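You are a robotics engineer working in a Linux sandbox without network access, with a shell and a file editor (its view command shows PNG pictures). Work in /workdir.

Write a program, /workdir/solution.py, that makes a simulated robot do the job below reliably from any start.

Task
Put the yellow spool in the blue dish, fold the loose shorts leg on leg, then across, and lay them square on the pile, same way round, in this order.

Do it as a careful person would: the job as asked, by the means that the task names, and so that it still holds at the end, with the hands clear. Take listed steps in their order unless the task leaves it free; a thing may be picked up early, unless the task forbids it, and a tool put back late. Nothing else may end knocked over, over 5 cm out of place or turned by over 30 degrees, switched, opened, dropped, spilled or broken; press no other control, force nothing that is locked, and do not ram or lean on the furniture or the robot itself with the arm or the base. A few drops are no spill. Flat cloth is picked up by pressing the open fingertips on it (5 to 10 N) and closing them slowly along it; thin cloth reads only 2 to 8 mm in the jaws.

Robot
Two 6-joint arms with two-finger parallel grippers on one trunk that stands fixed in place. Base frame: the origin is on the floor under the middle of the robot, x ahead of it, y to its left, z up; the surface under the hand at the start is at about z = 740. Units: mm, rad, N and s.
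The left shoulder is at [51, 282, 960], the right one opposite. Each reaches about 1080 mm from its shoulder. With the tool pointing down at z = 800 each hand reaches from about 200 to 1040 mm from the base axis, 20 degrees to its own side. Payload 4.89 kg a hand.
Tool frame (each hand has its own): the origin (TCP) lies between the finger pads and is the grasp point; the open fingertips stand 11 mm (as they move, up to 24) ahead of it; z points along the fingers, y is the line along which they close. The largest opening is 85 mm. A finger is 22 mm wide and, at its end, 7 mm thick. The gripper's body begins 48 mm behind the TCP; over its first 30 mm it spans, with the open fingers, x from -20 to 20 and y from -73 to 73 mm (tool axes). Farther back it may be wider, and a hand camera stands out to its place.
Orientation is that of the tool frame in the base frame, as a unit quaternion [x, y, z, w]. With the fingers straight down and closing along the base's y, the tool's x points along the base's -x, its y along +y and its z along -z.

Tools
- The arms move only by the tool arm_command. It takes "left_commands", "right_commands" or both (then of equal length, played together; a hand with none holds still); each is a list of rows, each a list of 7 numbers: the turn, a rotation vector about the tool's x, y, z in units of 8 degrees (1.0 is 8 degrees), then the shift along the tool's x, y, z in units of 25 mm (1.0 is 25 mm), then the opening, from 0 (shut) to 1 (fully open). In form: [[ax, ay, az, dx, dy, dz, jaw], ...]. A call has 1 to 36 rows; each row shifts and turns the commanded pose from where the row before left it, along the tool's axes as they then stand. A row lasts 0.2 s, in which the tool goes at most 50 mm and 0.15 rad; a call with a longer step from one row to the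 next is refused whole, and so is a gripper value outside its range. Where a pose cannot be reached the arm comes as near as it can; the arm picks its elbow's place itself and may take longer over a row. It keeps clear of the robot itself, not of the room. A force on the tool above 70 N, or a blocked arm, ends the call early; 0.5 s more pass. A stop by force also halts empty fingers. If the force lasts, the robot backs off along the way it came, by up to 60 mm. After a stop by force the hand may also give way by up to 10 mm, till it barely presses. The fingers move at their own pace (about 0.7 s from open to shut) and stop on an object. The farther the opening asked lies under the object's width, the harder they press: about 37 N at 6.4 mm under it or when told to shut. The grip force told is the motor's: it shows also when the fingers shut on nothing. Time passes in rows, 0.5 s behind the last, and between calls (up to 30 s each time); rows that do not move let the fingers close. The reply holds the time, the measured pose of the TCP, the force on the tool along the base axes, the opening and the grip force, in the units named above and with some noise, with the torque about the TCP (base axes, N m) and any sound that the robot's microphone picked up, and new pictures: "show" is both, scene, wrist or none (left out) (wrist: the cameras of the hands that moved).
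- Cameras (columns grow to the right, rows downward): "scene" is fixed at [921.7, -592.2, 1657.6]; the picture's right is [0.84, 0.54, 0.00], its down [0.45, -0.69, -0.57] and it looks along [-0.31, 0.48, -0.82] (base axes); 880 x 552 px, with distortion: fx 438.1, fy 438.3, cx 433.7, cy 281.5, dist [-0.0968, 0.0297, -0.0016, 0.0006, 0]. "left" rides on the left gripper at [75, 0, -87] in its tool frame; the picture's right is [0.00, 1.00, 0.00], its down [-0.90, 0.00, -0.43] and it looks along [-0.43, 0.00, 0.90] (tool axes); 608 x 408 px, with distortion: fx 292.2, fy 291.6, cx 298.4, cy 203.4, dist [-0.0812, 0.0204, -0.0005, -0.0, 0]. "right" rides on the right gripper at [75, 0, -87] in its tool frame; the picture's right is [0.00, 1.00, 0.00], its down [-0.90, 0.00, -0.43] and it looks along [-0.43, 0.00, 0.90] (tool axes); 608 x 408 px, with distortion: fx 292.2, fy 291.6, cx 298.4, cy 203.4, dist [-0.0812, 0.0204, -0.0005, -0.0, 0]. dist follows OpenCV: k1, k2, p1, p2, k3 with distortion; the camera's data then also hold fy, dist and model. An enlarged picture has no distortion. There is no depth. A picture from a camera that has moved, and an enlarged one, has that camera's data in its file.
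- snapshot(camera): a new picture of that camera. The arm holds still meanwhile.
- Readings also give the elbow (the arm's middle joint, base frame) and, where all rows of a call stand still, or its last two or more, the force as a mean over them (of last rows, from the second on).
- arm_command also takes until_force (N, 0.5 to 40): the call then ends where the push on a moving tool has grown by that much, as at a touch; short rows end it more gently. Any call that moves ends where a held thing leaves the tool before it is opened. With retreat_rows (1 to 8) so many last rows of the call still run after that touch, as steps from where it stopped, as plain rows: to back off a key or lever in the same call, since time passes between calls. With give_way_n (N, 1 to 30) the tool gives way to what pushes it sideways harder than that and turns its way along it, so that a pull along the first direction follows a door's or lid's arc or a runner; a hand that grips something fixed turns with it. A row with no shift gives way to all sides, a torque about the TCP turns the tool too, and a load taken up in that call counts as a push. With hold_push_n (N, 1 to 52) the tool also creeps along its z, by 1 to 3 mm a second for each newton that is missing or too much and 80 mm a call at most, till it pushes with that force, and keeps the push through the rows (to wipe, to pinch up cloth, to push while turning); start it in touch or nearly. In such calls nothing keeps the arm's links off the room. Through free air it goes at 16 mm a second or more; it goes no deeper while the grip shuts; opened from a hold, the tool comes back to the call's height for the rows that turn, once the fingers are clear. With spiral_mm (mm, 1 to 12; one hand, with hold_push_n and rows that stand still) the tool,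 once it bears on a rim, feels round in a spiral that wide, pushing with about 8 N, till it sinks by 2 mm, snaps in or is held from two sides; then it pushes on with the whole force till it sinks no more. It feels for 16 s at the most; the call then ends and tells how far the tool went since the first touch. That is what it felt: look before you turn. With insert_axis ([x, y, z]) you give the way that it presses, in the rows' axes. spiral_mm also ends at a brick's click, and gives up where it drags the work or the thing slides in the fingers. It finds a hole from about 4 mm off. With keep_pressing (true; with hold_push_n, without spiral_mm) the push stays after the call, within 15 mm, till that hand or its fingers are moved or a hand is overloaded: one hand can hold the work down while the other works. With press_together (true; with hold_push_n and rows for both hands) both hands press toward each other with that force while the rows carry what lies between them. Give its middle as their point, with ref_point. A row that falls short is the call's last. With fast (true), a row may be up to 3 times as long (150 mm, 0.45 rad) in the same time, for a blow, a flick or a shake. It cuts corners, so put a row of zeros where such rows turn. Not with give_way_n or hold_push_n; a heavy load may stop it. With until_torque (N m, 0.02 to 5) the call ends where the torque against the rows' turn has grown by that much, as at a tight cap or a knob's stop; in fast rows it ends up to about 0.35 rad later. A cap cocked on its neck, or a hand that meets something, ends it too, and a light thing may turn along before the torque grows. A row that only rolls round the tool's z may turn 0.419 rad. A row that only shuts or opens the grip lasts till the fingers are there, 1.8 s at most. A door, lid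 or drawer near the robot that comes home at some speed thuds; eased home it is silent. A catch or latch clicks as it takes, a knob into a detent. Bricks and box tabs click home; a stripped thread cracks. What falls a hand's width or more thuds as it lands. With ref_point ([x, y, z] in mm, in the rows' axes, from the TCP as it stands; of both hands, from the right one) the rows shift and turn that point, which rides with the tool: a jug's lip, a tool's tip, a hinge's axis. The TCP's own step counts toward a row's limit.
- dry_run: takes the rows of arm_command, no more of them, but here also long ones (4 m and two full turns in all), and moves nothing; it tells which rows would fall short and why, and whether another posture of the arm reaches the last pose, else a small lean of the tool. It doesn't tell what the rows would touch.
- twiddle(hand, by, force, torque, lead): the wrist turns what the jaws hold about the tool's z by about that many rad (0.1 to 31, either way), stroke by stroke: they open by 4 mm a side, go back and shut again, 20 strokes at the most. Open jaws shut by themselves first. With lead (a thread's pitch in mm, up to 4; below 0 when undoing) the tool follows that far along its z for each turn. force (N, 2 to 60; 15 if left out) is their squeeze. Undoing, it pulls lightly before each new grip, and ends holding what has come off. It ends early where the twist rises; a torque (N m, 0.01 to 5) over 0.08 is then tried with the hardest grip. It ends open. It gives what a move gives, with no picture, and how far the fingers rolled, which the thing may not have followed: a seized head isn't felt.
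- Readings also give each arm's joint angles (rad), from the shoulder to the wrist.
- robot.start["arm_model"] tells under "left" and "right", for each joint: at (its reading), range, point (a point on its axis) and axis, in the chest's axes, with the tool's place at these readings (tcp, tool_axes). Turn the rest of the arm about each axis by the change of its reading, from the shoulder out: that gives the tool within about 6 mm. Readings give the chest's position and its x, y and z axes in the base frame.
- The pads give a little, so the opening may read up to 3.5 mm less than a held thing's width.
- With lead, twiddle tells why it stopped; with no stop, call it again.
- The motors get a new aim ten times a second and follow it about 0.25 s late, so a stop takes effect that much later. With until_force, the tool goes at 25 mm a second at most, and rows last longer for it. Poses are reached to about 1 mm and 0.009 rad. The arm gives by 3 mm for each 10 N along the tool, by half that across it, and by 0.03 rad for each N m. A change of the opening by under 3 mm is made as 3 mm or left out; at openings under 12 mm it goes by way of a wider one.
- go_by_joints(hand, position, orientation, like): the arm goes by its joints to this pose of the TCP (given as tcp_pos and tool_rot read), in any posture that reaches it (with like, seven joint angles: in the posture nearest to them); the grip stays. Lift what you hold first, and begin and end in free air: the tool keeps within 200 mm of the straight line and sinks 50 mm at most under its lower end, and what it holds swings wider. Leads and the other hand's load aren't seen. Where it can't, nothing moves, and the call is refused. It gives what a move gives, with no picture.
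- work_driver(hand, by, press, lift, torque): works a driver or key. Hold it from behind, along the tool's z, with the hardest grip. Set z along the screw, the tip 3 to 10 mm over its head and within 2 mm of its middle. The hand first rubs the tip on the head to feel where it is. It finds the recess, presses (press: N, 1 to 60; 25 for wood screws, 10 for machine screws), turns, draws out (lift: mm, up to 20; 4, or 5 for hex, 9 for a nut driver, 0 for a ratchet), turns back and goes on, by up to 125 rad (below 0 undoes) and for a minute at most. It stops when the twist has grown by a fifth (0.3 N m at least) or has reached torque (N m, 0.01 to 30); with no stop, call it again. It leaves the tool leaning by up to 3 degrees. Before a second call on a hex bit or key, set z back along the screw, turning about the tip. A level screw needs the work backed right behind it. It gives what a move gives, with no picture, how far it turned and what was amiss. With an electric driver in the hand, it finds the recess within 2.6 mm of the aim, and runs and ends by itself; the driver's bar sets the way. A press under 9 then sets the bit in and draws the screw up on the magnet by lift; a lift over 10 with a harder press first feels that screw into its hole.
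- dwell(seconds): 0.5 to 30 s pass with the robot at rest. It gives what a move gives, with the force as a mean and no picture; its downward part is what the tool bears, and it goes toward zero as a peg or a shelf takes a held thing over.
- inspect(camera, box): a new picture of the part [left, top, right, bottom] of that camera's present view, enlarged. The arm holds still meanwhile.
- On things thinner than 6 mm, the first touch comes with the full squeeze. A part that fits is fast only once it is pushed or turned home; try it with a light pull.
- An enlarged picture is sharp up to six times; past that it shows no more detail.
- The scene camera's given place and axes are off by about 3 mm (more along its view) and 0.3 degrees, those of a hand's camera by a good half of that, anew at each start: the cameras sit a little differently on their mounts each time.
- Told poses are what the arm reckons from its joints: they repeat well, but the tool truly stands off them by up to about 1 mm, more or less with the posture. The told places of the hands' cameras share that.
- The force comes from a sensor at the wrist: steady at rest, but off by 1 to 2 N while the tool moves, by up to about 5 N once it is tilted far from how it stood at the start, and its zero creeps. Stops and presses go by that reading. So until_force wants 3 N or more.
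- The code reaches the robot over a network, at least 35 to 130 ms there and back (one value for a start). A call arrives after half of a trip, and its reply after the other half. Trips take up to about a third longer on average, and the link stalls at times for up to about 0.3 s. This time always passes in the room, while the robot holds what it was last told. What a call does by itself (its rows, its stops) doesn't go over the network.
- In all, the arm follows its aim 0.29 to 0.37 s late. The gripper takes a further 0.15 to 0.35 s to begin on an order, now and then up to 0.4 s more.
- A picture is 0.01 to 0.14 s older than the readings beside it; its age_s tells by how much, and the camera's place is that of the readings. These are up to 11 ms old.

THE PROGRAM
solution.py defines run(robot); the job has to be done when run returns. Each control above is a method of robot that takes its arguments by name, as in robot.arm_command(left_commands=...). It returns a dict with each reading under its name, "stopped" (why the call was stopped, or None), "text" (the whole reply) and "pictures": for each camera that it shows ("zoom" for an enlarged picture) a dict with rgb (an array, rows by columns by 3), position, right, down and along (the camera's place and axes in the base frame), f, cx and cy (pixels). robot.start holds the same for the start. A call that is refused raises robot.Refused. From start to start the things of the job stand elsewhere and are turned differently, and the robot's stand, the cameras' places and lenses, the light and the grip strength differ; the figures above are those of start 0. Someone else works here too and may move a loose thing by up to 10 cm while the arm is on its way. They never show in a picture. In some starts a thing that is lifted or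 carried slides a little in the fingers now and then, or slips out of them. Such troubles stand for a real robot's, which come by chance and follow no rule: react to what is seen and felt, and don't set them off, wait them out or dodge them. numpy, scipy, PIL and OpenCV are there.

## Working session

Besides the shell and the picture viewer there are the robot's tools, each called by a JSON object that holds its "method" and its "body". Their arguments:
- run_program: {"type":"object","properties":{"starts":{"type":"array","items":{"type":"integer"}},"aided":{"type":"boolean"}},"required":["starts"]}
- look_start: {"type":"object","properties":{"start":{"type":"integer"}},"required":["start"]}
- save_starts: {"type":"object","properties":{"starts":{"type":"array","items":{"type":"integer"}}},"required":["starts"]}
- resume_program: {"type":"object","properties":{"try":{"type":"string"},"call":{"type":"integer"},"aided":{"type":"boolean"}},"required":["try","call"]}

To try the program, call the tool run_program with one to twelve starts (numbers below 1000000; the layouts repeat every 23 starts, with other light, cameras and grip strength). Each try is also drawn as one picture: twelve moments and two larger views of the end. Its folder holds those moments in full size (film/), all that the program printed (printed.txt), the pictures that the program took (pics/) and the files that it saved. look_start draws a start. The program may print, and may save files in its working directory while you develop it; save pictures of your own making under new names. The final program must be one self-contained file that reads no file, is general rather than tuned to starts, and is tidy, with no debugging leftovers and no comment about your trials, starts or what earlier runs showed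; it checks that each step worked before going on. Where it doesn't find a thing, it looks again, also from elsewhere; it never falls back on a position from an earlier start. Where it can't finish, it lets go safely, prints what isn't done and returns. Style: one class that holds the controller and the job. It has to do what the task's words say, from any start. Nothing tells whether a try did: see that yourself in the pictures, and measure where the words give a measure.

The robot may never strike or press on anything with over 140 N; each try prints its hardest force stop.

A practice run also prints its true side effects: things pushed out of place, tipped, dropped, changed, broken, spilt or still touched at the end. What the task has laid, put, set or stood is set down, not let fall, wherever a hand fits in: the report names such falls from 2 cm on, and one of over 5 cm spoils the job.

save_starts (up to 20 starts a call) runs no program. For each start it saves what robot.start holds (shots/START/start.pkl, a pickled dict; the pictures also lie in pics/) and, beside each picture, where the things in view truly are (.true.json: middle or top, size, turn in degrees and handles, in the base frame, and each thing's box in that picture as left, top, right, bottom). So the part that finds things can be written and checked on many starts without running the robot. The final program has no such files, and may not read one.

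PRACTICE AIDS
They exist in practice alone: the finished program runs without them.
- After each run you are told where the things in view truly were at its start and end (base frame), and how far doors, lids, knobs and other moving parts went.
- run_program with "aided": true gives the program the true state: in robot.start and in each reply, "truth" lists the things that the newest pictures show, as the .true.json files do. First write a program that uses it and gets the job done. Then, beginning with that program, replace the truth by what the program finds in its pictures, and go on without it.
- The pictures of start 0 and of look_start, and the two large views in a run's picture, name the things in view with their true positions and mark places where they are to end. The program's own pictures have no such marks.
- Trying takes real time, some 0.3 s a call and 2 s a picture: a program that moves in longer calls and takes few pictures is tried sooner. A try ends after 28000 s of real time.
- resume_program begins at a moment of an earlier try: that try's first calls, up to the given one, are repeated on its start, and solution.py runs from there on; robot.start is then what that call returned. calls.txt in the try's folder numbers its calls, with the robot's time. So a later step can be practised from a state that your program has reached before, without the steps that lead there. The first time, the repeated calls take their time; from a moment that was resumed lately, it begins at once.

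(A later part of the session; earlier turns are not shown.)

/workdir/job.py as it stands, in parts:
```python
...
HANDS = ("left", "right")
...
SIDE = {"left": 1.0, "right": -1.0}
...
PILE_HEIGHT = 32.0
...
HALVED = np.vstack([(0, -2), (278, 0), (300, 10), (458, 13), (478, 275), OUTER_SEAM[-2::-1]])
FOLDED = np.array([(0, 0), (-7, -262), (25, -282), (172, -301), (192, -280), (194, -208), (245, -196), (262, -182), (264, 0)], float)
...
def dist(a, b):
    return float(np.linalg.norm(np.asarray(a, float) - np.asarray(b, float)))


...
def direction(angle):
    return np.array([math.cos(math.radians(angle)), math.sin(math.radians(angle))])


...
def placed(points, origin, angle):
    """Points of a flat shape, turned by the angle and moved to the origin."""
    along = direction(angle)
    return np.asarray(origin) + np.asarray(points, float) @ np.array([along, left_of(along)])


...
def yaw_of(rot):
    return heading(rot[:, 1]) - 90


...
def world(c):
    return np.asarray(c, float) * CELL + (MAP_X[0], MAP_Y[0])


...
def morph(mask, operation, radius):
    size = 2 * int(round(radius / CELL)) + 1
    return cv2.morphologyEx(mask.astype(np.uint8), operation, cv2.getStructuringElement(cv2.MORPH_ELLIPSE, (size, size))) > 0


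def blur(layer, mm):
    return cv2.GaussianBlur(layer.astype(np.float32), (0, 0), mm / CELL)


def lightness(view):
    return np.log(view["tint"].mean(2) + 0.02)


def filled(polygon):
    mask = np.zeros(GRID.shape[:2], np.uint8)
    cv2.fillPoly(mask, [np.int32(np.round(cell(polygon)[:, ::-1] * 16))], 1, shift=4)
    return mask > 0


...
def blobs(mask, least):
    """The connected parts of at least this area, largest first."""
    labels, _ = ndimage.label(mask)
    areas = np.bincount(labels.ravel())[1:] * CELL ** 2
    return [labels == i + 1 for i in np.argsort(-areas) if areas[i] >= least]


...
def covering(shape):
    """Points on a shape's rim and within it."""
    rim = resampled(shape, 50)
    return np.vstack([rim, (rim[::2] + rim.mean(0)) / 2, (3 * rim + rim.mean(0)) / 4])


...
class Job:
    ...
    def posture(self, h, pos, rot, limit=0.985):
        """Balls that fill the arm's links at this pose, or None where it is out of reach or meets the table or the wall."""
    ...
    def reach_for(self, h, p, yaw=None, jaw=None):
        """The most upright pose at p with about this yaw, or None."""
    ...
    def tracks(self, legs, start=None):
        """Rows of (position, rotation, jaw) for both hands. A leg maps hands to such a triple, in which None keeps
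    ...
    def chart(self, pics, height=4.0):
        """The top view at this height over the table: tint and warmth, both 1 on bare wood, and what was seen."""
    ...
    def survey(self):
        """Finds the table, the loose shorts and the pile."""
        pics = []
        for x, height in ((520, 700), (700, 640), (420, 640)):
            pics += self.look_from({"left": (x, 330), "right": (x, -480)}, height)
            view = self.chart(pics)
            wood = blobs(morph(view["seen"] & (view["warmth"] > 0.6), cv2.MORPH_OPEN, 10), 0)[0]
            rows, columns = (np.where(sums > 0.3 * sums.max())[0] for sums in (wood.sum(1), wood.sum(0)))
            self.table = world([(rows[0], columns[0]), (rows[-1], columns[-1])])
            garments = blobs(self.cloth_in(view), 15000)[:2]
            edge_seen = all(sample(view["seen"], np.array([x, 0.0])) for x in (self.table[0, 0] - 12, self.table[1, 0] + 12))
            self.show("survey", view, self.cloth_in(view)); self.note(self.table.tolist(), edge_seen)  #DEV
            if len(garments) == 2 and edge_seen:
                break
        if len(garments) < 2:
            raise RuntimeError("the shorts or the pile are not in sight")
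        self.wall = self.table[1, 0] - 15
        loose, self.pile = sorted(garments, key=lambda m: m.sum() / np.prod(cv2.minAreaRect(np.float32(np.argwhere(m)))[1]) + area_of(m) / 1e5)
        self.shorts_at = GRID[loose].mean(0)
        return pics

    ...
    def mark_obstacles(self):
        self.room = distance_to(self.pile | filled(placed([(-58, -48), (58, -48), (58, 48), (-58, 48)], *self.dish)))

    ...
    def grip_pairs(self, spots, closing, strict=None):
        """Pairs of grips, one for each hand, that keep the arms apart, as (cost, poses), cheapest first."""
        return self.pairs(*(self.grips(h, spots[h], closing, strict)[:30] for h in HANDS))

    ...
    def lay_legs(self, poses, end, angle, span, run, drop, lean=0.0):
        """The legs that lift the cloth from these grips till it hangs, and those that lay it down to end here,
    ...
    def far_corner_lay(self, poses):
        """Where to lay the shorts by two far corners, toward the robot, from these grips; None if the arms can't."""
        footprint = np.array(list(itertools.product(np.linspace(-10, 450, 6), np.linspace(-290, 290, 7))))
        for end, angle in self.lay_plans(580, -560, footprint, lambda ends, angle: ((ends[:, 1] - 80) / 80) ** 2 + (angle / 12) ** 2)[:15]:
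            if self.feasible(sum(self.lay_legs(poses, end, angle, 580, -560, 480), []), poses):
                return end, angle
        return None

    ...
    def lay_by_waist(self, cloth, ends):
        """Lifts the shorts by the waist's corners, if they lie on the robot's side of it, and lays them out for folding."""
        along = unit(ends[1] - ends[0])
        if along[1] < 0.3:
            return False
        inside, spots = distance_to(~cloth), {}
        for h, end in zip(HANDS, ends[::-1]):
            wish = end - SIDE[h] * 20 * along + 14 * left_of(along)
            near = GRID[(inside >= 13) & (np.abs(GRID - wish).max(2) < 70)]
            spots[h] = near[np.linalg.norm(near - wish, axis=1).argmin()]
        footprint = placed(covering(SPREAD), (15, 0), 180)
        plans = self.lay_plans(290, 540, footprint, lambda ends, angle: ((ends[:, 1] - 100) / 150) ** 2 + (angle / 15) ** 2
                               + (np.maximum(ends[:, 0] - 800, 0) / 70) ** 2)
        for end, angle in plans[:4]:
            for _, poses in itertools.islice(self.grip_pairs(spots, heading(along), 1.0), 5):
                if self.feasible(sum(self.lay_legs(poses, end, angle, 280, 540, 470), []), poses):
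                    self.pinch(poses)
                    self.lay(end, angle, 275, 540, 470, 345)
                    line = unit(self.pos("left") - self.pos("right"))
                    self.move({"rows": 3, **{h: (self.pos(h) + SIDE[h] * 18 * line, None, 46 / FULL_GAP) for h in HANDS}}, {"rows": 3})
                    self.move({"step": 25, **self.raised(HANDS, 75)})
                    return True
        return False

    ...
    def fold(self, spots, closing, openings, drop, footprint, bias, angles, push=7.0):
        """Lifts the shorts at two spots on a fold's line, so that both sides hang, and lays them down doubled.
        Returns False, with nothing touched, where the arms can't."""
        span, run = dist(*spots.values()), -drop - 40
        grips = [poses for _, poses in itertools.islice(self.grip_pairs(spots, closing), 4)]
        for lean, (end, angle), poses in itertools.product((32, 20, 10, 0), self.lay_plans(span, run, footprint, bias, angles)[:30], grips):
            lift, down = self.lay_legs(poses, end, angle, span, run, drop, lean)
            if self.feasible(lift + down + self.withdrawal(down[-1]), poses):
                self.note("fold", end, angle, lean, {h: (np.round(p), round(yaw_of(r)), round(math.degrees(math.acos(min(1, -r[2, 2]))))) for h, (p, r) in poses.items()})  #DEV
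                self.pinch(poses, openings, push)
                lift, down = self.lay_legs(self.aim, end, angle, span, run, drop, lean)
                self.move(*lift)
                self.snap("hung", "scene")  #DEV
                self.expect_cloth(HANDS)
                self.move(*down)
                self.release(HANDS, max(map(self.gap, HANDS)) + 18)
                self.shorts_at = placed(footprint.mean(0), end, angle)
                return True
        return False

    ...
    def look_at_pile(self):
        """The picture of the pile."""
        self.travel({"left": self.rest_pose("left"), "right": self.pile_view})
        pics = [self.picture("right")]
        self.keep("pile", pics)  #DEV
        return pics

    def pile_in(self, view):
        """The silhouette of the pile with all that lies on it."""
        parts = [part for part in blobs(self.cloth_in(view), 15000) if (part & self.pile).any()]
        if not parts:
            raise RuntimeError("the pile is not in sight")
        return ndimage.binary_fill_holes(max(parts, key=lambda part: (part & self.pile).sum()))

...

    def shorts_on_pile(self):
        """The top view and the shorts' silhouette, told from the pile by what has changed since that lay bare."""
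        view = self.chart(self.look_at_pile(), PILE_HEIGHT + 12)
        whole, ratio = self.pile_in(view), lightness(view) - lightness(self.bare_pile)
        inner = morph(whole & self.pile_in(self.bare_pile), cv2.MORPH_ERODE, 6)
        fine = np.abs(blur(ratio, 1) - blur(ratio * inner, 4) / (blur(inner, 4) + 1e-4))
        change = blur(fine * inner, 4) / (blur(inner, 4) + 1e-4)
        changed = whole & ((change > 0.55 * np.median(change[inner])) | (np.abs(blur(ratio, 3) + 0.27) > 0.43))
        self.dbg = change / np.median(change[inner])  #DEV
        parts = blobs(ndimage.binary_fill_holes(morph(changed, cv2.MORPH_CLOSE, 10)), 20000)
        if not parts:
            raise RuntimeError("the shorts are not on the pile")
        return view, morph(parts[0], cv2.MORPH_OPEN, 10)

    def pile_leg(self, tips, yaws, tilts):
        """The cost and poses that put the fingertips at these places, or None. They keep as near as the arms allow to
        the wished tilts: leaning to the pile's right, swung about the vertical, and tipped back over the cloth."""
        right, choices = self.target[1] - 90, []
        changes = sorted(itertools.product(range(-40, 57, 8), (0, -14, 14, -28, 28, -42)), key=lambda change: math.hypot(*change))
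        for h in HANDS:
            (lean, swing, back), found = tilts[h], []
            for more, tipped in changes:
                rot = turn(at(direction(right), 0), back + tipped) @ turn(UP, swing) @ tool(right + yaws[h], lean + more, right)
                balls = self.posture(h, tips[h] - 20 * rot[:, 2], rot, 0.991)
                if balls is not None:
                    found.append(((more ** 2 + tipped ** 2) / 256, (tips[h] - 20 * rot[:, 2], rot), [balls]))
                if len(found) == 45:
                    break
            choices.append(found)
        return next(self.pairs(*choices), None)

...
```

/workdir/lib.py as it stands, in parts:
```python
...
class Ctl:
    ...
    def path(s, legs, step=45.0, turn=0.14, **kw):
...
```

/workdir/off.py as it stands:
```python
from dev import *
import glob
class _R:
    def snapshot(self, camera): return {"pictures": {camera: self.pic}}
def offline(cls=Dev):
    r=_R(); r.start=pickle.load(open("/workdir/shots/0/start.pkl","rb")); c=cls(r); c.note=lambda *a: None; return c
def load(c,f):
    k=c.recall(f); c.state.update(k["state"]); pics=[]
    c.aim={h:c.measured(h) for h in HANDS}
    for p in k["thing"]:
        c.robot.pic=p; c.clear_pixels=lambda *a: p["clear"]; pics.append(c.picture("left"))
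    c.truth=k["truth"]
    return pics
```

```bash
cd /workdir && cat > v/tab2.py <<'E'
import sys; sys.path.insert(0,"/workdir")
from off import *
S=pickle.load(open("/tmp/surveys.pkl","rb"))
for d,v in S.items():
    v={n:a.astype(np.float32) if n!="seen" else a for n,a in v.items()}
    wood = blobs(morph(v["seen"] & (v["warmth"] > 0.6), cv2.MORPH_OPEN, 10), 0)[0]
    rows, columns = (np.where(sums > 0.3 * sums.max())[0] for sums in (wood.sum(1), wood.sum(0)))
    old = world([(rows[0], columns[0]), (rows[-1], columns[-1])])
    L=v["tint"].mean(2); W=v["warmth"]; far=old[1,0]
    def med(x0,x1,y0=-700,y1=400):
        m=v["seen"]&(GRID[...,0]>x0)&(GRID[...,0]<x1)&(GRID[...,1]>y0)&(GRID[...,1]<y1)
        return "%.2f/%.2f(%.2f/%.2f)"%(np.median(L[m]),np.median(W[m]),np.percentile(L[m],95),np.percentile(W[m],95)) if m.any() else "-"
    w=v["seen"]&wood&(GRID[...,0]>old[0,0]+60)&(GRID[...,0]<old[0,0]+700)
    res=[]
    wood = blobs(morph(v["seen"] & (W > 0.6) & (L>0.8), cv2.MORPH_OPEN, 10), 0)[0]
    rows, columns = (np.where(sums > 0.3 * sums.max())[0] for sums in (wood.sum(1), wood.sum(0)))
    new = world([(rows[0], columns[0]), (rows[-1], columns[-1])])
    print(d[5:],int(d.split("start")[1])%23,old.astype(int).ravel(),new.astype(int).ravel(),"wood %.2f/%.2f"%(np.percentile(L[w],3),np.percentile(W[w],3)),"floor",med(new[0,0]-60,new[0,0]-12),"wall",med(new[1,0]+12,new[1,0]+50),med(new[1,0]+50,new[1,0]+150))
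E
python3 v/tab2.py
```

```text
010_start0 0 [ 350 -946 1108  646] [ 350 -942 1102  646] wood 0.80/0.82 floor 0.54/0.36(0.67/0.46) wall 0.75/0.43(0.86/0.53) 0.87/0.55(0.89/0.61)
010_start1 1 [ 256 -898  954  700] [ 256 -896  946  696] wood 0.76/0.83 floor - wall 0.65/0.46(0.83/0.61) 0.78/0.58(0.87/0.64)
010_start10 10 [  254 -1152  1004   446] [  254 -1152  1000   444] wood 0.80/0.83 floor - wall 0.70/0.41(0.85/0.61) 0.78/0.46(0.87/0.62)
010_start6 6 [  296 -1002  1052   598] [  298 -1000  1048   596] wood 0.81/0.85 floor 0.40/0.37(0.61/0.49) wall 0.69/0.50(0.77/0.59) 0.78/0.59(0.82/0.65)
010_start7 7 [  392 -1198  1152   404] [  394 -1194  1148   402] wood 0.78/0.82 floor 0.64/0.49(0.76/0.55) wall 0.82/0.55(0.92/0.64) 0.89/0.63(0.95/0.65)
010_start8 8 [ 298 -946 1054  650] [ 298 -944 1052  650] wood 0.81/0.86 floor 0.61/0.40(0.78/0.48) wall 0.76/0.45(0.89/0.54) 0.83/0.52(0.90/0.56)
024_start25 2 [  254 -1000  1004   600] [ 256 -996 1000  598] wood 0.79/0.86 floor - wall 0.73/0.50(0.84/0.59) 0.84/0.59(0.86/0.61)
024_start26 3 [ 258 -900  952  696] [ 258 -898  946  692] wood 0.77/0.86 floor - wall 0.65/0.47(0.86/0.61) 0.80/0.60(0.90/0.64)
024_start28 5 [ 298 -998 1052  598] [ 300 -996 1050  596] wood 0.83/0.86 floor 0.47/0.36(0.63/0.45) wall 0.75/0.51(0.85/0.60) 0.83/0.60(0.87/0.62)
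024_start30 7 [  396 -1190  1154   402] [  398 -1188  1150   400] wood 0.81/0.83 floor 0.60/0.45(0.67/0.49) wall 0.80/0.53(0.87/0.61) 0.87/0.62(0.91/0.65)
024_start32 9 [ 394 -902 1154  696] [ 396 -898 1150  694] wood 0.80/0.83 floor 0.59/0.45(0.70/0.52) wall 0.80/0.52(0.87/0.62) 0.88/0.62(0.91/0.65)
024_start33 10 [  254 -1148  1006   448] [  254 -1146  1000   446] wood 0.82/0.83 floor - wall 0.71/0.46(0.83/0.58) 0.84/0.59(0.86/0.61)
024_start34 11 [ 258 -948 1008  650] [ 258 -942 1002  648] wood 0.78/0.89 floor - wall 0.69/0.57(0.82/0.70) 0.77/0.66(0.84/0.71)
024_start37 14 [ 348 -950 1104  648] [ 350 -946 1098  646] wood 0.77/0.82 floor 0.53/0.43(0.66/0.50) wall 0.74/0.49(0.89/0.60) 0.85/0.61(0.92/0.64)
024_start40 17 [ 444 -946 1202  648] [ 446 -944 1198  646] wood 0.81/0.83 floor 0.58/0.43(0.66/0.48) wall 0.82/0.50(0.91/0.65) 0.90/0.55(0.93/0.68)
024_start41 18 [  254 -1046   950   550] [  256 -1044   932   548] wood 0.79/0.86 floor - wall 0.63/0.46(0.82/0.85) 0.78/0.60(0.91/0.62)
024_start43 20 [ 346 -848 1106  748] [ 348 -842 1094  744] wood 0.77/0.84 floor 0.42/0.40(0.58/0.46) wall 0.68/0.49(0.79/0.61) 0.80/0.62(0.84/0.66)
024_start45 22 [ 342 -998 1104  602] [ 342 -996 1100  598] wood 0.78/0.80 floor 0.50/0.43(0.64/0.47) wall 0.74/0.48(0.85/0.63) 0.82/0.55(0.88/0.67)
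025_start48 2 [  256 -1002  1000   600] [  256 -1000   996   598] wood 0.78/0.83 floor - wall 0.72/0.48(0.85/0.62) 0.82/0.57(0.88/0.65)
025_start49 3 [ 256 -902  952  698] [ 256 -900  948  696] wood 0.77/0.84 floor - wall 0.66/0.48(0.83/0.61) 0.80/0.59(0.88/0.66)
025_start51 5 [  296 -1000  1056   598] [ 298 -996 1050  594] wood 0.84/0.87 floor 0.59/0.49(0.73/0.57) wall 0.79/0.58(0.90/0.69) 0.88/0.67(0.93/0.72)
025_start53 7 [  394 -1192  1150   402] [  396 -1188  1148   400] wood 0.81/0.81 floor 0.60/0.45(0.68/0.51) wall 0.79/0.54(0.86/0.62) 0.86/0.62(0.89/0.66)
025_start55 9 [ 394 -896 1152  698] [ 398 -892 1146  696] wood 0.79/0.86 floor 0.60/0.50(0.72/0.59) wall 0.76/0.56(0.89/0.67) 0.84/0.63(0.91/0.70)
025_start56 10 [  254 -1144  1002   448] [  256 -1142   998   446] wood 0.82/0.85 floor - wall 0.70/0.48(0.83/0.59) 0.81/0.58(0.88/0.63)
025_start57 11 [ 256 -944 1008  646] [ 256 -940 1004  644] wood 0.79/0.84 floor - wall 0.71/0.51(0.87/0.61) 0.82/0.62(0.90/0.64)
025_start60 14 [ 348 -954 1110  650] [ 348 -950 1106  648] wood 0.78/0.87 floor 0.49/0.42(0.62/0.47) wall 0.77/0.51(0.87/0.59) 0.86/0.59(0.89/0.64)
025_start63 17 [ 442 -948 1202  646] [ 444 -944 1198  644] wood 0.81/0.80 floor 0.60/0.42(0.74/0.48) wall 0.79/0.47(0.87/0.56) 0.85/0.55(0.89/0.59)
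025_start64 18 [  252 -1050   952   544] [  254 -1048   912   542] wood 0.80/0.83 floor - wall 0.80/0.86(0.94/0.98) 0.75/0.52(0.89/0.63)
025_start66 20 [ 346 -846 1102  750] [ 348 -842 1100  748] wood 0.76/0.83 floor 0.50/0.39(0.65/0.48) wall 0.73/0.49(0.84/0.59) 0.84/0.59(0.88/0.63)
025_start68 22 [  344 -1000  1258   604] [ 348 -996 1102  598] wood 0.78/0.79 floor 0.58/0.50(0.73/0.59) wall 0.77/0.56(0.89/0.68) 0.84/0.62(0.93/0.71)
028_start103 11 [ 256 -948 1004  648] [ 256 -944 1000  644] wood 0.77/0.85 floor - wall 0.72/0.47(0.89/0.60) 0.82/0.58(0.91/0.61)
028_start109 17 [ 448 -946 1206  648] [ 450 -942 1202  646] wood 0.82/0.87 floor 0.61/0.51(0.72/0.58) wall 0.78/0.58(0.87/0.67) 0.87/0.67(0.89/0.70)
028_start114 22 [ 348 -998 1108  600] [ 350 -994 1104  598] wood 0.78/0.82 floor 0.54/0.45(0.69/0.52) wall 0.75/0.51(0.88/0.64) 0.85/0.64(0.91/0.67)
028_start117 2 [  254 -1000  1258   680] [ 254 -996 1002  594] wood 0.74/0.68 floor - wall 0.77/0.59(0.94/0.73) 0.85/0.65(0.98/0.75)
028_start132 17 [ 444 -948 1204  646] [ 446 -944 1200  644] wood 0.82/0.86 floor 0.62/0.48(0.73/0.60) wall 0.76/0.50(0.83/0.68) 0.83/0.54(0.86/0.70)
028_start137 22 [  346 -1002  1106   594] [ 348 -998 1102  592] wood 0.79/0.83 floor 0.60/0.47(0.71/0.54) wall 0.75/0.51(0.83/0.60) 0.84/0.61(0.88/0.64)
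028_start71 2 [ 254 -996 1000  592] [ 254 -994  996  590] wood 0.79/0.84 floor - wall 0.72/0.48(0.88/0.61) 0.82/0.58(0.90/0.62)
028_start79 10 [  254 -1148  1002   450] [  256 -1146   996   446] wood 0.82/0.88 floor - wall 0.71/0.54(0.89/0.71) 0.78/0.60(0.93/0.72)
028_start80 11 [ 254 -948 1006  648] [ 254 -946 1000  646] wood 0.78/0.84 floor - wall 0.70/0.50(0.83/0.62) 0.83/0.62(0.87/0.65)
028_start86 17 [ 400 -948 1200  650] [ 444 -944 1196  646] wood 0.79/0.80 floor 0.63/0.57(0.72/0.65) wall 0.79/0.61(0.87/0.68) 0.85/0.68(0.90/0.70)
028_start91 22 [ 342 -994 1102  598] [ 344 -990 1096  596] wood 0.78/0.80 floor 0.53/0.43(0.67/0.50) wall 0.73/0.51(0.81/0.59) 0.81/0.60(0.85/0.63)
028_start94 2 [ 256 -996 1008  600] [ 258 -992 1002  598] wood 0.78/0.86 floor - wall 0.71/0.52(0.86/0.64) 0.81/0.61(0.88/0.66)
```

```bash
cd /workdir && cat > v/tab2.py <<'E'
import sys; sys.path.insert(0,"/workdir")
from off import *
S=pickle.load(open("/tmp/surveys.pkl","rb"))
for d,v in S.items():
    v={n:a.astype(np.float32) if n!="seen" else a for n,a in v.items()}
    o=[]
    for th in (0.68,0.74,0.8):
        wood = blobs(morph(v["seen"] & (v["warmth"] > th), cv2.MORPH_OPEN, 10), 0)[0]
        rows, columns = (np.where(sums > 0.3 * sums.max())[0] for sums in (wood.sum(1), wood.sum(0)))
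        o.append(world([(rows[0], columns[0]), (rows[-1], columns[-1])]).astype(int).ravel())
    print(d[5:],int(d.split("start")[1])%23,*o)
E
python3 v/tab2.py | sort -k2,2n
```

```text
010_start0 0 [ 350 -944 1104  646] [ 352 -944 1104  644] [ 352 -942 1102  644]
010_start1 1 [ 256 -898  952  698] [ 256 -896  950  696] [ 256 -896  948  696]
024_start25 2 [ 254 -998 1002  598] [ 256 -998 1000  598] [ 256 -996  998  598]
025_start48 2 [  256 -1000   998   600] [  256 -1000   996   598] [ 256 -998  996  598]
028_start117 2 [ 254 -998 1004  596] [ 254 -998 1004  594] [ 254 -996 1002  592]
028_start71 2 [ 254 -994  998  590] [ 254 -994  996  590] [ 254 -992  994  588]
028_start94 2 [ 256 -994 1006  598] [ 256 -994 1004  598] [ 258 -992 1002  596]
024_start26 3 [ 258 -898  950  694] [ 258 -898  948  692] [ 258 -896  948  690]
025_start49 3 [ 256 -900  952  696] [ 254 -900  950  696] [ 254 -898  948  694]
024_start28 5 [ 300 -998 1052  598] [ 300 -996 1050  596] [ 302 -996 1048  596]
025_start51 5 [ 298 -998 1054  596] [ 298 -996 1052  594] [ 300 -996 1050  594]
010_start6 6 [  298 -1000  1050   596] [  298 -1000  1048   594] [ 298 -998 1048  594]
010_start7 7 [  392 -1196  1150   402] [  394 -1194  1148   402] [  394 -1194  1146   400]
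024_start30 7 [  398 -1190  1152   402] [  398 -1188  1150   400] [  400 -1186  1148   400]
025_start53 7 [  396 -1190  1148   402] [  396 -1188  1148   400] [  398 -1188  1146   400]
010_start8 8 [ 298 -946 1052  650] [ 300 -944 1052  648] [ 300 -944 1050  648]
024_start32 9 [ 396 -900 1152  696] [ 396 -898 1150  694] [ 398 -898 1148  694]
025_start55 9 [ 396 -894 1148  696] [ 398 -894 1148  696] [ 398 -892 1146  694]
010_start10 10 [  254 -1152  1002   444] [  254 -1150  1000   444] [  254 -1150   998   442]
024_start33 10 [  254 -1148  1004   446] [  254 -1146  1002   446] [  254 -1144  1000   446]
025_start56 10 [  256 -1144  1000   446] [  256 -1142  1000   446] [  256 -1142   998   444]
028_start79 10 [  254 -1146  1000   448] [  254 -1146  1000   448] [  254 -1144   998   446]
024_start34 11 [ 258 -946 1006  650] [ 258 -944 1004  648] [ 258 -944 1004  648]
025_start57 11 [ 256 -942 1006  646] [ 256 -942 1004  644] [ 256 -940 1002  644]
028_start103 11 [ 256 -946 1002  646] [ 256 -946 1000  644] [ 256 -944 1000  644]
028_start80 11 [ 254 -946 1002  646] [ 254 -946 1002  646] [ 254 -944 1000  644]
024_start37 14 [ 350 -948 1102  648] [ 350 -948 1100  646] [ 352 -946 1098  644]
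025_start60 14 [ 348 -954 1108  648] [ 350 -952 1108  648] [ 350 -952 1106  646]
024_start40 17 [ 446 -944 1200  646] [ 448 -944 1198  646] [ 448 -942 1196  644]
025_start63 17 [ 444 -946 1200  644] [ 444 -944 1198  644] [ 446 -942 1196  642]
028_start109 17 [ 450 -946 1204  646] [ 450 -944 1202  646] [ 452 -942 1200  644]
028_start132 17 [ 446 -948 1202  644] [ 446 -946 1200  644] [ 448 -944 1200  642]
028_start86 17 [ 442 -946 1198  648] [ 444 -944 1196  648] [ 444 -944 1194  646]
024_start41 18 [  254 -1044   948   548] [  254 -1044   948   548] [  254 -1042   946   546]
025_start64 18 [  252 -1050   950   544] [  252 -1048   948   542] [  252 -1048   948   542]
024_start43 20 [ 346 -846 1102  746] [ 348 -844 1102  744] [ 348 -844 1098  744]
025_start66 20 [ 346 -846 1100  750] [ 348 -844 1100  748] [ 348 -842 1098  748]
024_start45 22 [ 342 -998 1102  600] [ 344 -996 1100  598] [ 344 -996 1098  598]
025_start68 22 [ 346 -998 1106  600] [ 348 -998 1104  598] [ 348 -996 1102  598]
028_start114 22 [ 348 -996 1106  598] [ 350 -996 1104  598] [ 350 -994 1102  596]
028_start137 22 [  348 -1000  1104   592] [ 348 -998 1102  592] [ 348 -998 1100  590]
028_start91 22 [ 342 -994 1100  598] [ 344 -992 1098  596] [ 344 -990 1094  596]
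```

```bash
cd /workdir && sed -i 's/morph(view\["seen"\] & (view\["warmth"\] > 0.6), cv2.MORPH_OPEN, 10)/morph(view["seen"] \& (view["warmth"] > 0.76), cv2.MORPH_OPEN, 10)/' job.py && grep -n '0.76' job.py; for d in runs/028_*; do echo $d; grep -E "\] (lay |fit 18)" $d/log.txt | grep -A1 -E "span 2[0-9][0-9]" | cut -c15-90| grep -v '^--' | paste - - ; done
cat > v/t4.py <<'E'
import sys; sys.path.insert(0,"/workdir")
from off import *
class Stop(Exception): pass
class F(Dev):
    show=keep=peek=snap=lambda *a,**k: None
    def pinch(self,*a): raise Stop
    def lay_plans(self,*a,**k):
        self.plans=super().lay_plans(*a,**k); return self.plans
L=json.load(open("/workdir/v/layouts.json"))
def setup(n,cls=F):
    l=L[n]; c=offline(cls); A=l["angle"]; c.target=(placed((-1,14),l["origin"],A),A); c.pile=filled(placed(FOLDED,*c.target)); c.dish=(np.array(l["dish"]),l["dish_yaw"])
    far=l["table"][1][0] if l["table"] else round((l["dish"][0]+258)/50)*50+4
    c.table=np.array([[far-756,-950],[far-4,l["table"][1][1] if l["table"] else 648.]]); c.wall=far-19; c.mark_obstacles(); c.shorts_at=np.array([far-400,250.]); return c
if __name__=="__main__":
  for n in (sys.argv[1:] or L):
    c=setup(n); t=time.time(); e,a=c.far_corner_lay({h:c.reach_for(h,np.array([600,100+SIDE[h]*290,800.]))[:2] for h in HANDS})
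    m=filled(placed([(0,-310),(400,-178),(400,178),(0,310)],e,a))
    try: c.lay_by_waist(m,placed([(400,-178),(400,178)],e,a)); print(n,"no waist lay"); continue
    except Stop: pass
    e,a=c.plans[0]; res=[]
    for dx,dy,da in [(0,0,0),(20,20,-7),(20,-20,7),(-20,20,-7),(-20,-20,7),(20,20,0),(0,0,-7)]:
        o=e+15*direction(a)+(dx,dy); A=a+180+da
        waist,hems=placed([(25,0),(430,0)],o,A)
        footprint = (covering(HALVED) * (-1, 1) + (dist(waist, hems) / 2 + 25, -15))[:, ::-1]
        notes=[]; c.note=lambda *a: notes.append(a)
        try:
            c.fold({"left": waist, "right": hems}, A + 90, (46, 85), 265, footprint, lambda ends, angle: (np.linalg.norm(ends - (580, 140), axis=1) / 120) ** 2 + ((angle + 72) / 15) ** 2, range(-90, -44, 5)); res.append("--")
        except Stop: res.append(f"{notes[0][3]}/{notes[0][2]}")
    print(n,c.table[:,0],e,a,res,round(time.time()-t),flush=True)
E
timeout 550 python3 v/t4.py 17 7 9 2 22 11 0 4
```

```text
505:            wood = blobs(morph(view["seen"] & (view["warmth"] > 0.76), cv2.MORPH_OPEN, 10), 0)[0]
runs/028_start103
 lay [821. 100.] 0 span 261.108361074122	 fit 18 [838.1 101.1] -179.2253661286826 misfit 31.97270373490735 area 21087
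runs/028_start109
 lay [923. 200.] -5 span 266.72464396191333	 fit 18 [933.  210.8] 175.21760010120093 misfit 42.35893497413474 area 20888
runs/028_start114
 lay [821. 100.] 0 span 277.700140006966	 fit 18 [826.2  90.4] 177.54694560019055 misfit 30.15420637101013 area 22682
runs/028_start117
 lay [842. 100.] 0 span 282.30208404350117	 fit 18 [855.3  97.9] -179.94978352742092 misfit 34.190978585941416 area 218
runs/028_start132
 lay [919. 200.] -5 span 289.76858464250387	 fit 18 [926.4 205.3] 174.51790903515115 misfit 28.17442809106232 area 20989
runs/028_start137
 lay [821. 100.] 0 span 276.6002283906322	 fit 18 [827.3 101.8] -179.4964656537434 misfit 13.966885363950972 area 2269
runs/028_start71
 lay [823. 100.] 0 span 283.60008573386943	 fit 18 [824.4  97.9] 178.93084154349637 misfit 31.482408439477528 area 2066
runs/028_start79
 lay [821. 100.] 0 span 297.6196492374141	 fit 18 [834.1 108.9] 179.8944479674425 misfit 38.73971329548724 area 208424
	 lay [821. 100.] 0 span 283.8129195220801
 fit 18 [835.1  95.6] 179.6469612941683 misfit 24.719842772342307 area 22764	
runs/028_start80
 lay [825. 100.] 0 span 283.0111681705704	 fit 18 [842.6 102. ] -178.2815905181868 misfit 18.094782503603508 area 2253
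	 lay [825. 100.] 0 span 271.30436802885845
 fit 18 [844.2  87.8] 178.85556730640806 misfit 61.87600067079632 area 21158	
runs/028_start86
 lay [875. 200.] -5 span 287.05689281899515	 fit 18 [890.4 197.6] 174.33507982353973 misfit 29.607332403299896 area 2282
	 lay [875. 200.] -5 span 273.7838533344308
 fit 18 [891.1 207.6] 176.89088634088225 misfit 20.406666583515868 area 2233	
 lay [875. 200.] -5 span 279.1713774038074	 fit 18 [889.6 206.7] 176.78962076264975 misfit 17.34224397392786 area 22026
runs/028_start91
 lay [840. 100.] 0 span 283.6793102021465	 fit 18 [847.1  98.3] 179.3078158138391 misfit 27.4509755762474 area 229692.
runs/028_start94
 lay [825. 100.] 0 span 275.209198296948	 fit 18 [839.3  98.9] -179.73122003254048 misfit 24.385731236561888 area 222
17 [ 446. 1198.] [921. 200.] -5 ['32/-55', '--', '32/-55', '--', '32/-55', '32/-55', '--'] 2
7 [ 396. 1148.] [871. 100.] 0 ['32/-65', '32/-65', '32/-65', '32/-65', '32/-65', '32/-65', '32/-65'] 1
9 [ 398. 1150.] [873. 100.] 0 ['32/-65', '32/-65', '32/-65', '32/-65', '32/-65', '32/-65', '32/-65'] 1
2 [ 250. 1002.] [825. 100.] 0 ['32/-70', '32/-70', '32/-70', '32/-70', '32/-70', '32/-70', '32/-70'] 1
22 [ 350. 1102.] [825. 100.] 0 ['32/-65', '32/-65', '32/-65', '32/-65', '32/-65', '32/-65', '32/-65'] 1
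11 [ 248. 1000.] [823. 100.] 0 ['32/-70', '32/-70', '32/-70', '32/-70', '32/-70', '32/-70', '32/-70'] 1
0 [ 350. 1102.] [825. 100.] 0 ['32/-65', '32/-65', '32/-65', '32/-65', '32/-65', '32/-65', '32/-65'] 1
4 [ 352. 1104.] [827. 100.] 0 ['32/-65', '32/-65', '32/-65', '32/-65', '32/-65', '32/-65', '32/-65'] 1
```

```bash
cd /workdir && cat > v/t5.py <<'E'
import sys; sys.path.insert(0,"/workdir"); sys.path.insert(0,"/workdir/v")
from t4 import *
c=setup("17"); e,a=np.array([921.,200]),-5
def clear(poses,legs):
    out=[]
    for row in zip(*c.tracks(legs,poses).values()):
        b=[c.posture(h,p,r,0.994) for h,(p,r,_) in zip(HANDS,row)]
        if b[0] is None or b[1] is None: out.append("X"); continue
        d=(np.linalg.norm(b[0][:,None]-b[1],axis=2)-LINK_RADII[:,None]-LINK_RADII); i=np.unravel_index(d.argmin(),d.shape)
        out.append(f"{d.min():.0f}({i[0]//7},{i[1]//7})")
    return " ".join(out)
for dx,dy,da in [(20,20,-7),(0,0,-7)]:
    o=e+15*direction(a)+(dx,dy); A=a+180+da
    waist,hems=placed([(25,0),(430,0)],o,A); spots={"left":waist,"right":hems}
    footprint = (covering(HALVED) * (-1, 1) + (dist(waist, hems) / 2 + 25, -15))[:, ::-1]
    plans=c.lay_plans(405,-305,footprint,lambda ends, angle: (np.linalg.norm(ends - (580, 140), axis=1) / 120) ** 2 + ((angle + 72) / 15) ** 2, range(-90, -44, 5))
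    print(spots,[(p.tolist(),q) for p,q in plans[:30]])
    gs=list(itertools.islice(c.grip_pairs(spots,A+90),10)); print(len(gs))
    for cost,poses in gs:
        print(round(cost,1),{h:(round(yaw_of(r)),np.round(r[:,2],2)) for h,(p,r) in poses.items()})
        for end,ang in (plans[0],plans[27]):
            lift,down=c.lay_legs(poses,end,ang,405,-305,265,20); print("    ",clear(poses,lift+down))
E
python3 v/t5.py
```

```text
{'left': array([931.5, 223.9]), 'right': array([535.3, 308.1])} [([721.0, 275.0], -90), ([721.0, 300.0], -85), ([721.0, 300.0], -90), ([696.0, 300.0], -75), ([721.0, 325.0], -85), ([696.0, 300.0], -80), ([696.0, 275.0], -80), ([696.0, 325.0], -75), ([696.0, 275.0], -85), ([696.0, 325.0], -70), ([696.0, 275.0], -75), ([721.0, 275.0], -85), ([721.0, 250.0], -90), ([696.0, 300.0], -70), ([696.0, 250.0], -85), ([696.0, 325.0], -80), ([721.0, 325.0], -80), ([721.0, 325.0], -90), ([696.0, 350.0], -70), ([696.0, 250.0], -80), ([721.0, 350.0], -85), ([696.0, 350.0], -75), ([721.0, 350.0], -80), ([696.0, 275.0], -70), ([696.0, 325.0], -65), ([696.0, 250.0], -75), ([671.0, 300.0], -55), ([671.0, 300.0], -60), ([696.0, 350.0], -65), ([696.0, 300.0], -65)]
0
{'left': array([911.5, 203.9]), 'right': array([515.3, 288.1])} [([721.0, 275.0], -90), ([721.0, 300.0], -85), ([721.0, 300.0], -90), ([696.0, 300.0], -75), ([721.0, 325.0], -85), ([696.0, 300.0], -80), ([696.0, 275.0], -80), ([696.0, 325.0], -75), ([696.0, 275.0], -85), ([696.0, 325.0], -70), ([696.0, 275.0], -75), ([721.0, 275.0], -85), ([721.0, 250.0], -90), ([696.0, 300.0], -70), ([696.0, 250.0], -85), ([696.0, 325.0], -80), ([721.0, 325.0], -80), ([721.0, 325.0], -90), ([696.0, 350.0], -70), ([696.0, 250.0], -80), ([721.0, 350.0], -85), ([696.0, 350.0], -75), ([721.0, 350.0], -80), ([696.0, 275.0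], -70), ([696.0, 325.0], -65), ([696.0, 250.0], -75), ([671.0, 300.0], -55), ([671.0, 300.0], -60), ([696.0, 350.0], -65), ([696.0, 300.0], -65)]
0
```

```bash
cd /workdir && python3 - <<'E'
s=open("job.py").read()
s=s.replace('''lambda ends, angle: ((ends[:, 1] - 100) / 150) ** 2 + (angle / 15) ** 2
                               + (np.maximum(ends[:, 0] - 800, 0) / 70) ** 2)''','''lambda ends, angle: ((ends[:, 1] - 100) / 150) ** 2
                               + ((angle - 0.05 * (ends[:, 1] - 100)) / 6) ** 2 + (np.maximum(ends[:, 0] - 800, 0) / 70) ** 2)''')
s=s.replace("self.lay_plans(span, run, footprint, bias, angles)[:30], grips","self.lay_plans(span, run, footprint, bias, angles), grips")
open("job.py","w").write(s)
E
timeout 550 python3 v/t4.py
```

```text
0 [ 350. 1102.] [825. 100.] 0 ['32/-65', '32/-65', '32/-65', '32/-65', '32/-65', '32/-65', '32/-65'] 1
1 [198. 950.] [823. 100.] 0 ['32/-70', '32/-70', '32/-70', '32/-70', '32/-70', '32/-70', '32/-70'] 1
2 [ 250. 1002.] [825. 100.] 0 ['32/-70', '32/-70', '32/-70', '32/-70', '32/-70', '32/-70', '32/-70'] 2
3 [192. 944.] [842. 100.] 0 ['32/-70', '32/-70', '32/-70', '32/-70', '32/-70', '32/-70', '32/-70'] 1
4 [ 352. 1104.] [827. 100.] 0 ['32/-65', '32/-65', '32/-65', '32/-65', '32/-65', '32/-65', '32/-65'] 1
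5 [ 298. 1050.] [823. 100.] 0 ['32/-70', '32/-70', '32/-70', '32/-70', '32/-70', '32/-70', '32/-70'] 1
6 [ 298. 1050.] [823. 100.] 0 ['32/-70', '32/-70', '32/-70', '32/-70', '32/-70', '32/-70', '32/-70'] 1
7 [ 396. 1148.] [871. 100.] 0 ['32/-65', '32/-65', '32/-65', '32/-65', '32/-65', '32/-65', '32/-65'] 1
8 [ 298. 1050.] [823. 225.] 5 ['32/-50', '32/-50', '32/-50', '32/-50', '32/-50', '32/-50', '32/-50'] 4
9 [ 398. 1150.] [873. 100.] 0 ['32/-65', '32/-65', '32/-65', '32/-65', '32/-65', '32/-65', '32/-65'] 1
10 [ 248. 1000.] [823. 100.] 0 ['32/-70', '32/-70', '32/-70', '32/-70', '32/-70', '32/-70', '32/-70'] 1
11 [ 248. 1000.] [823. 100.] 0 ['32/-70', '32/-70', '32/-70', '32/-70', '32/-70', '32/-70', '32/-70'] 1
12 [196. 948.] [821. 100.] 0 ['32/-70', '32/-70', '32/-70', '32/-70', '32/-70', '32/-70', '32/-70'] 1
13 [ 348. 1100.] [823. 100.] 0 ['32/-65', '32/-65', '32/-65', '32/-65', '32/-65', '32/-65', '32/-65'] 1
14 [ 348. 1100.] [823. 100.] 0 ['32/-65', '32/-65', '32/-65', '32/-65', '32/-65', '32/-65', '32/-65'] 1
15 [198. 950.] [823. 100.] 0 ['32/-70', '32/-70', '32/-70', '32/-70', '32/-70', '32/-70', '32/-70'] 1
16 [ 348. 1100.] [823. 100.] 0 ['32/-65', '32/-65', '32/-65', '32/-65', '32/-65', '32/-65', '32/-65'] 1
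17 [ 446. 1198.] [921. 225.] 0 ['32/-55', '--', '32/-55', '--', '32/-55', '32/-55', '--'] 2
18 [198. 950.] [823. 100.] 0 ['32/-70', '32/-70', '32/-70', '32/-70', '32/-70', '32/-70', '32/-70'] 1
19 [ 298. 1050.] [823. 100.] 0 ['32/-70', '32/-70', '32/-70', '32/-70', '32/-70', '32/-70', '32/-70'] 1
20 [ 348. 1100.] [823. 100.] 0 ['32/-65', '32/-65', '32/-65', '32/-65', '32/-65', '32/-65', '32/-65'] 1
21 [198. 950.] [823. 100.] 0 ['32/-70', '32/-70', '32/-70', '32/-70', '32/-70', '32/-70', '32/-70'] 1
22 [ 350. 1102.] [825. 100.] 0 ['32/-65', '32/-65', '32/-65', '32/-65', '32/-65', '32/-65', '32/-65'] 1
```

```bash
cd /workdir && sed -i 's/\[(0,0,0),(20,20,-7),(20,-20,7),(-20,20,-7),(-20,-20,7),(20,20,0),(0,0,-7)\]/[(0,0,0),(15,15,-3),(15,-15,3),(-15,15,-3),(15,-15,-3),(15,15,0),(0,0,-3),(0,0,-5)]/' v/t4.py && python3 v/t4.py 17 8 && sed -i 's/((angle - 0.05 \* (ends\[:, 1\] - 100)) \/ 6) \*\* 2/((angle - 0.05 * (ends[:, 1] - 100)) \/ 4) ** 2/' job.py && python3 v/t4.py 17 8 14 2
```

```text
17 [ 446. 1198.] [921. 225.] 0 ['32/-55', '32/-55', '32/-55', '32/-55', '32/-55', '32/-55', '32/-55', '32/-55'] 3
8 [ 298. 1050.] [823. 225.] 5 ['32/-50', '32/-50', '32/-50', '32/-50', '32/-50', '32/-50', '32/-50', '32/-50'] 5
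17 [ 446. 1198.] [921. 250.] 5 ['32/-55', '32/-55', '32/-55', '32/-55', '32/-55', '32/-55', '32/-55', '32/-55'] 3
8 [ 298. 1050.] [823. 225.] 5 ['32/-50', '32/-50', '32/-50', '32/-50', '32/-50', '32/-50', '32/-50', '32/-50'] 5
14 [ 348. 1100.] [823. 100.] 0 ['32/-65', '32/-65', '32/-65', '32/-65', '32/-65', '32/-65', '32/-65', '32/-65'] 1
2 [ 250. 1002.] [825. 100.] 0 ['32/-70', '32/-70', '32/-70', '32/-70', '32/-70', '32/-70', '32/-70', '32/-70'] 2
```

```bash
cd /workdir && python3 - <<'E'
s=open("job.py").read()
a=s.index("    def shorts_on_pile(self):"); b=s.index("    def pile_leg(self")
s=s[:a]+'''    def shorts_on_pile(self):
        """The top view and the shorts' silhouette, told from the pile by the stripes that have changed since that lay bare."""
        view = self.chart(self.look_at_pile(), PILE_HEIGHT + 12)
        whole, bare = self.pile_in(view), self.pile_in(self.bare_pile)
        inner, across = morph(whole & bare, cv2.MORPH_ERODE, 6), direction(self.target[1] + 90)
        change = blur(lightness(view) - lightness(self.bare_pile), 1.5)
        change = np.abs(sum(share * slope for share, slope in zip(across, np.gradient(change))))
        self.dbg = change / np.median(change[inner])  #DEV
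        covered = morph(inner & (change > 0.9 * np.median(change[inner])), cv2.MORPH_CLOSE, 2)
        covered = morph(sum(blobs(covered, 80), whole & ~morph(bare, cv2.MORPH_DILATE, 4)), cv2.MORPH_CLOSE, 8)
        nearest = ndimage.distance_transform_edt(~inner, return_distances=False, return_indices=True)
        parts = blobs(morph(ndimage.binary_fill_holes(whole & (covered | covered[tuple(nearest)])), cv2.MORPH_OPEN, 8), 20000)
        if not parts:
            raise RuntimeError("the shorts are not on the pile")
        return view, parts[0]

'''+s[b:]
open("job.py","w").write(s)
E
D=1 python3 v/p.py 380 runs/028_start114 runs/028_start137 runs/028_start79 runs/028_start91 | cut -c1-150
```

```text
028_start114/k_24 A(2,-5) B(-11,-7) H(9,-41) W(17,-21) C(33,-25) near/right [-1. 18.] far/left [-12.  23.] area 64400.0 | true [[212, -202], [191, -23
028_start114/k_27 A(-14,16) B(-12,-5) H(-26,-29) W(2,-13) C(16,-3) near/right [11.  5.] far/left [1. 5.] area 63844.0 | true [[218, -215], [203, -260]
028_start137/k_24 A(13,-2) B(-6,-18) H(-10,-39) W(17,-33) C(21,-2) near/right [-12.  13.] far/left [-13.  28.] area 68448.0 | true [[194, -205], [217,
028_start137/k_27 A(13,-3) B(-5,-19) H(-7,-37) W(22,-13) C(33,-22) near/right [-12.  15.] far/left [-15.  19.] area 67664.0 | true [[194, -205], [217,
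028_start137/k_30 A(10,-3) B(-19,-2) H(-10,-38) W(17,-9) C(30,-19) near/right [-8. 17.] far/left [-14.  17.] area 67604.0 | true [[195, -206], [218, -
028_start137/k_33 A(6,3) B(-5,-15) H(1,-4) W(15,4) C(26,9) near/right [-1. 12.] far/left [-12.  -0.] area 65612.0 | true [[196, -207], [206, -267], [2
028_start79/k_35 A(6,2) B(-11,-7) H(-24,-15) W(31,6) C(34,-10) near/right [-4. 15.] far/left [-16.  11.] area 64488.0 | true [[212, -227], [216, -265]
028_start79/k_38 A(-2,1) B(-19,-6) H(-28,-18) W(22,7) C(13,0) near/right [ 4. 16.] far/left [-7. -1.] area 62568.0 | true [[212, -227], [217, -264], [
028_start91/k_26 A(2,-3) B(-5,-9) H(-23,-36) W(35,10) C(33,-13) near/right [-3. 18.] far/left [-12.  11.] area 62516.0 | true [[206, -223], [223, -248
028_start91/k_29 A(-21,-14) B(-18,2) H(-27,-36) W(26,7) C(4,-2) near/right [12. 23.] far/left [ 3. 12.] area 63312.0 | true [[206, -224], [223, -249],
```

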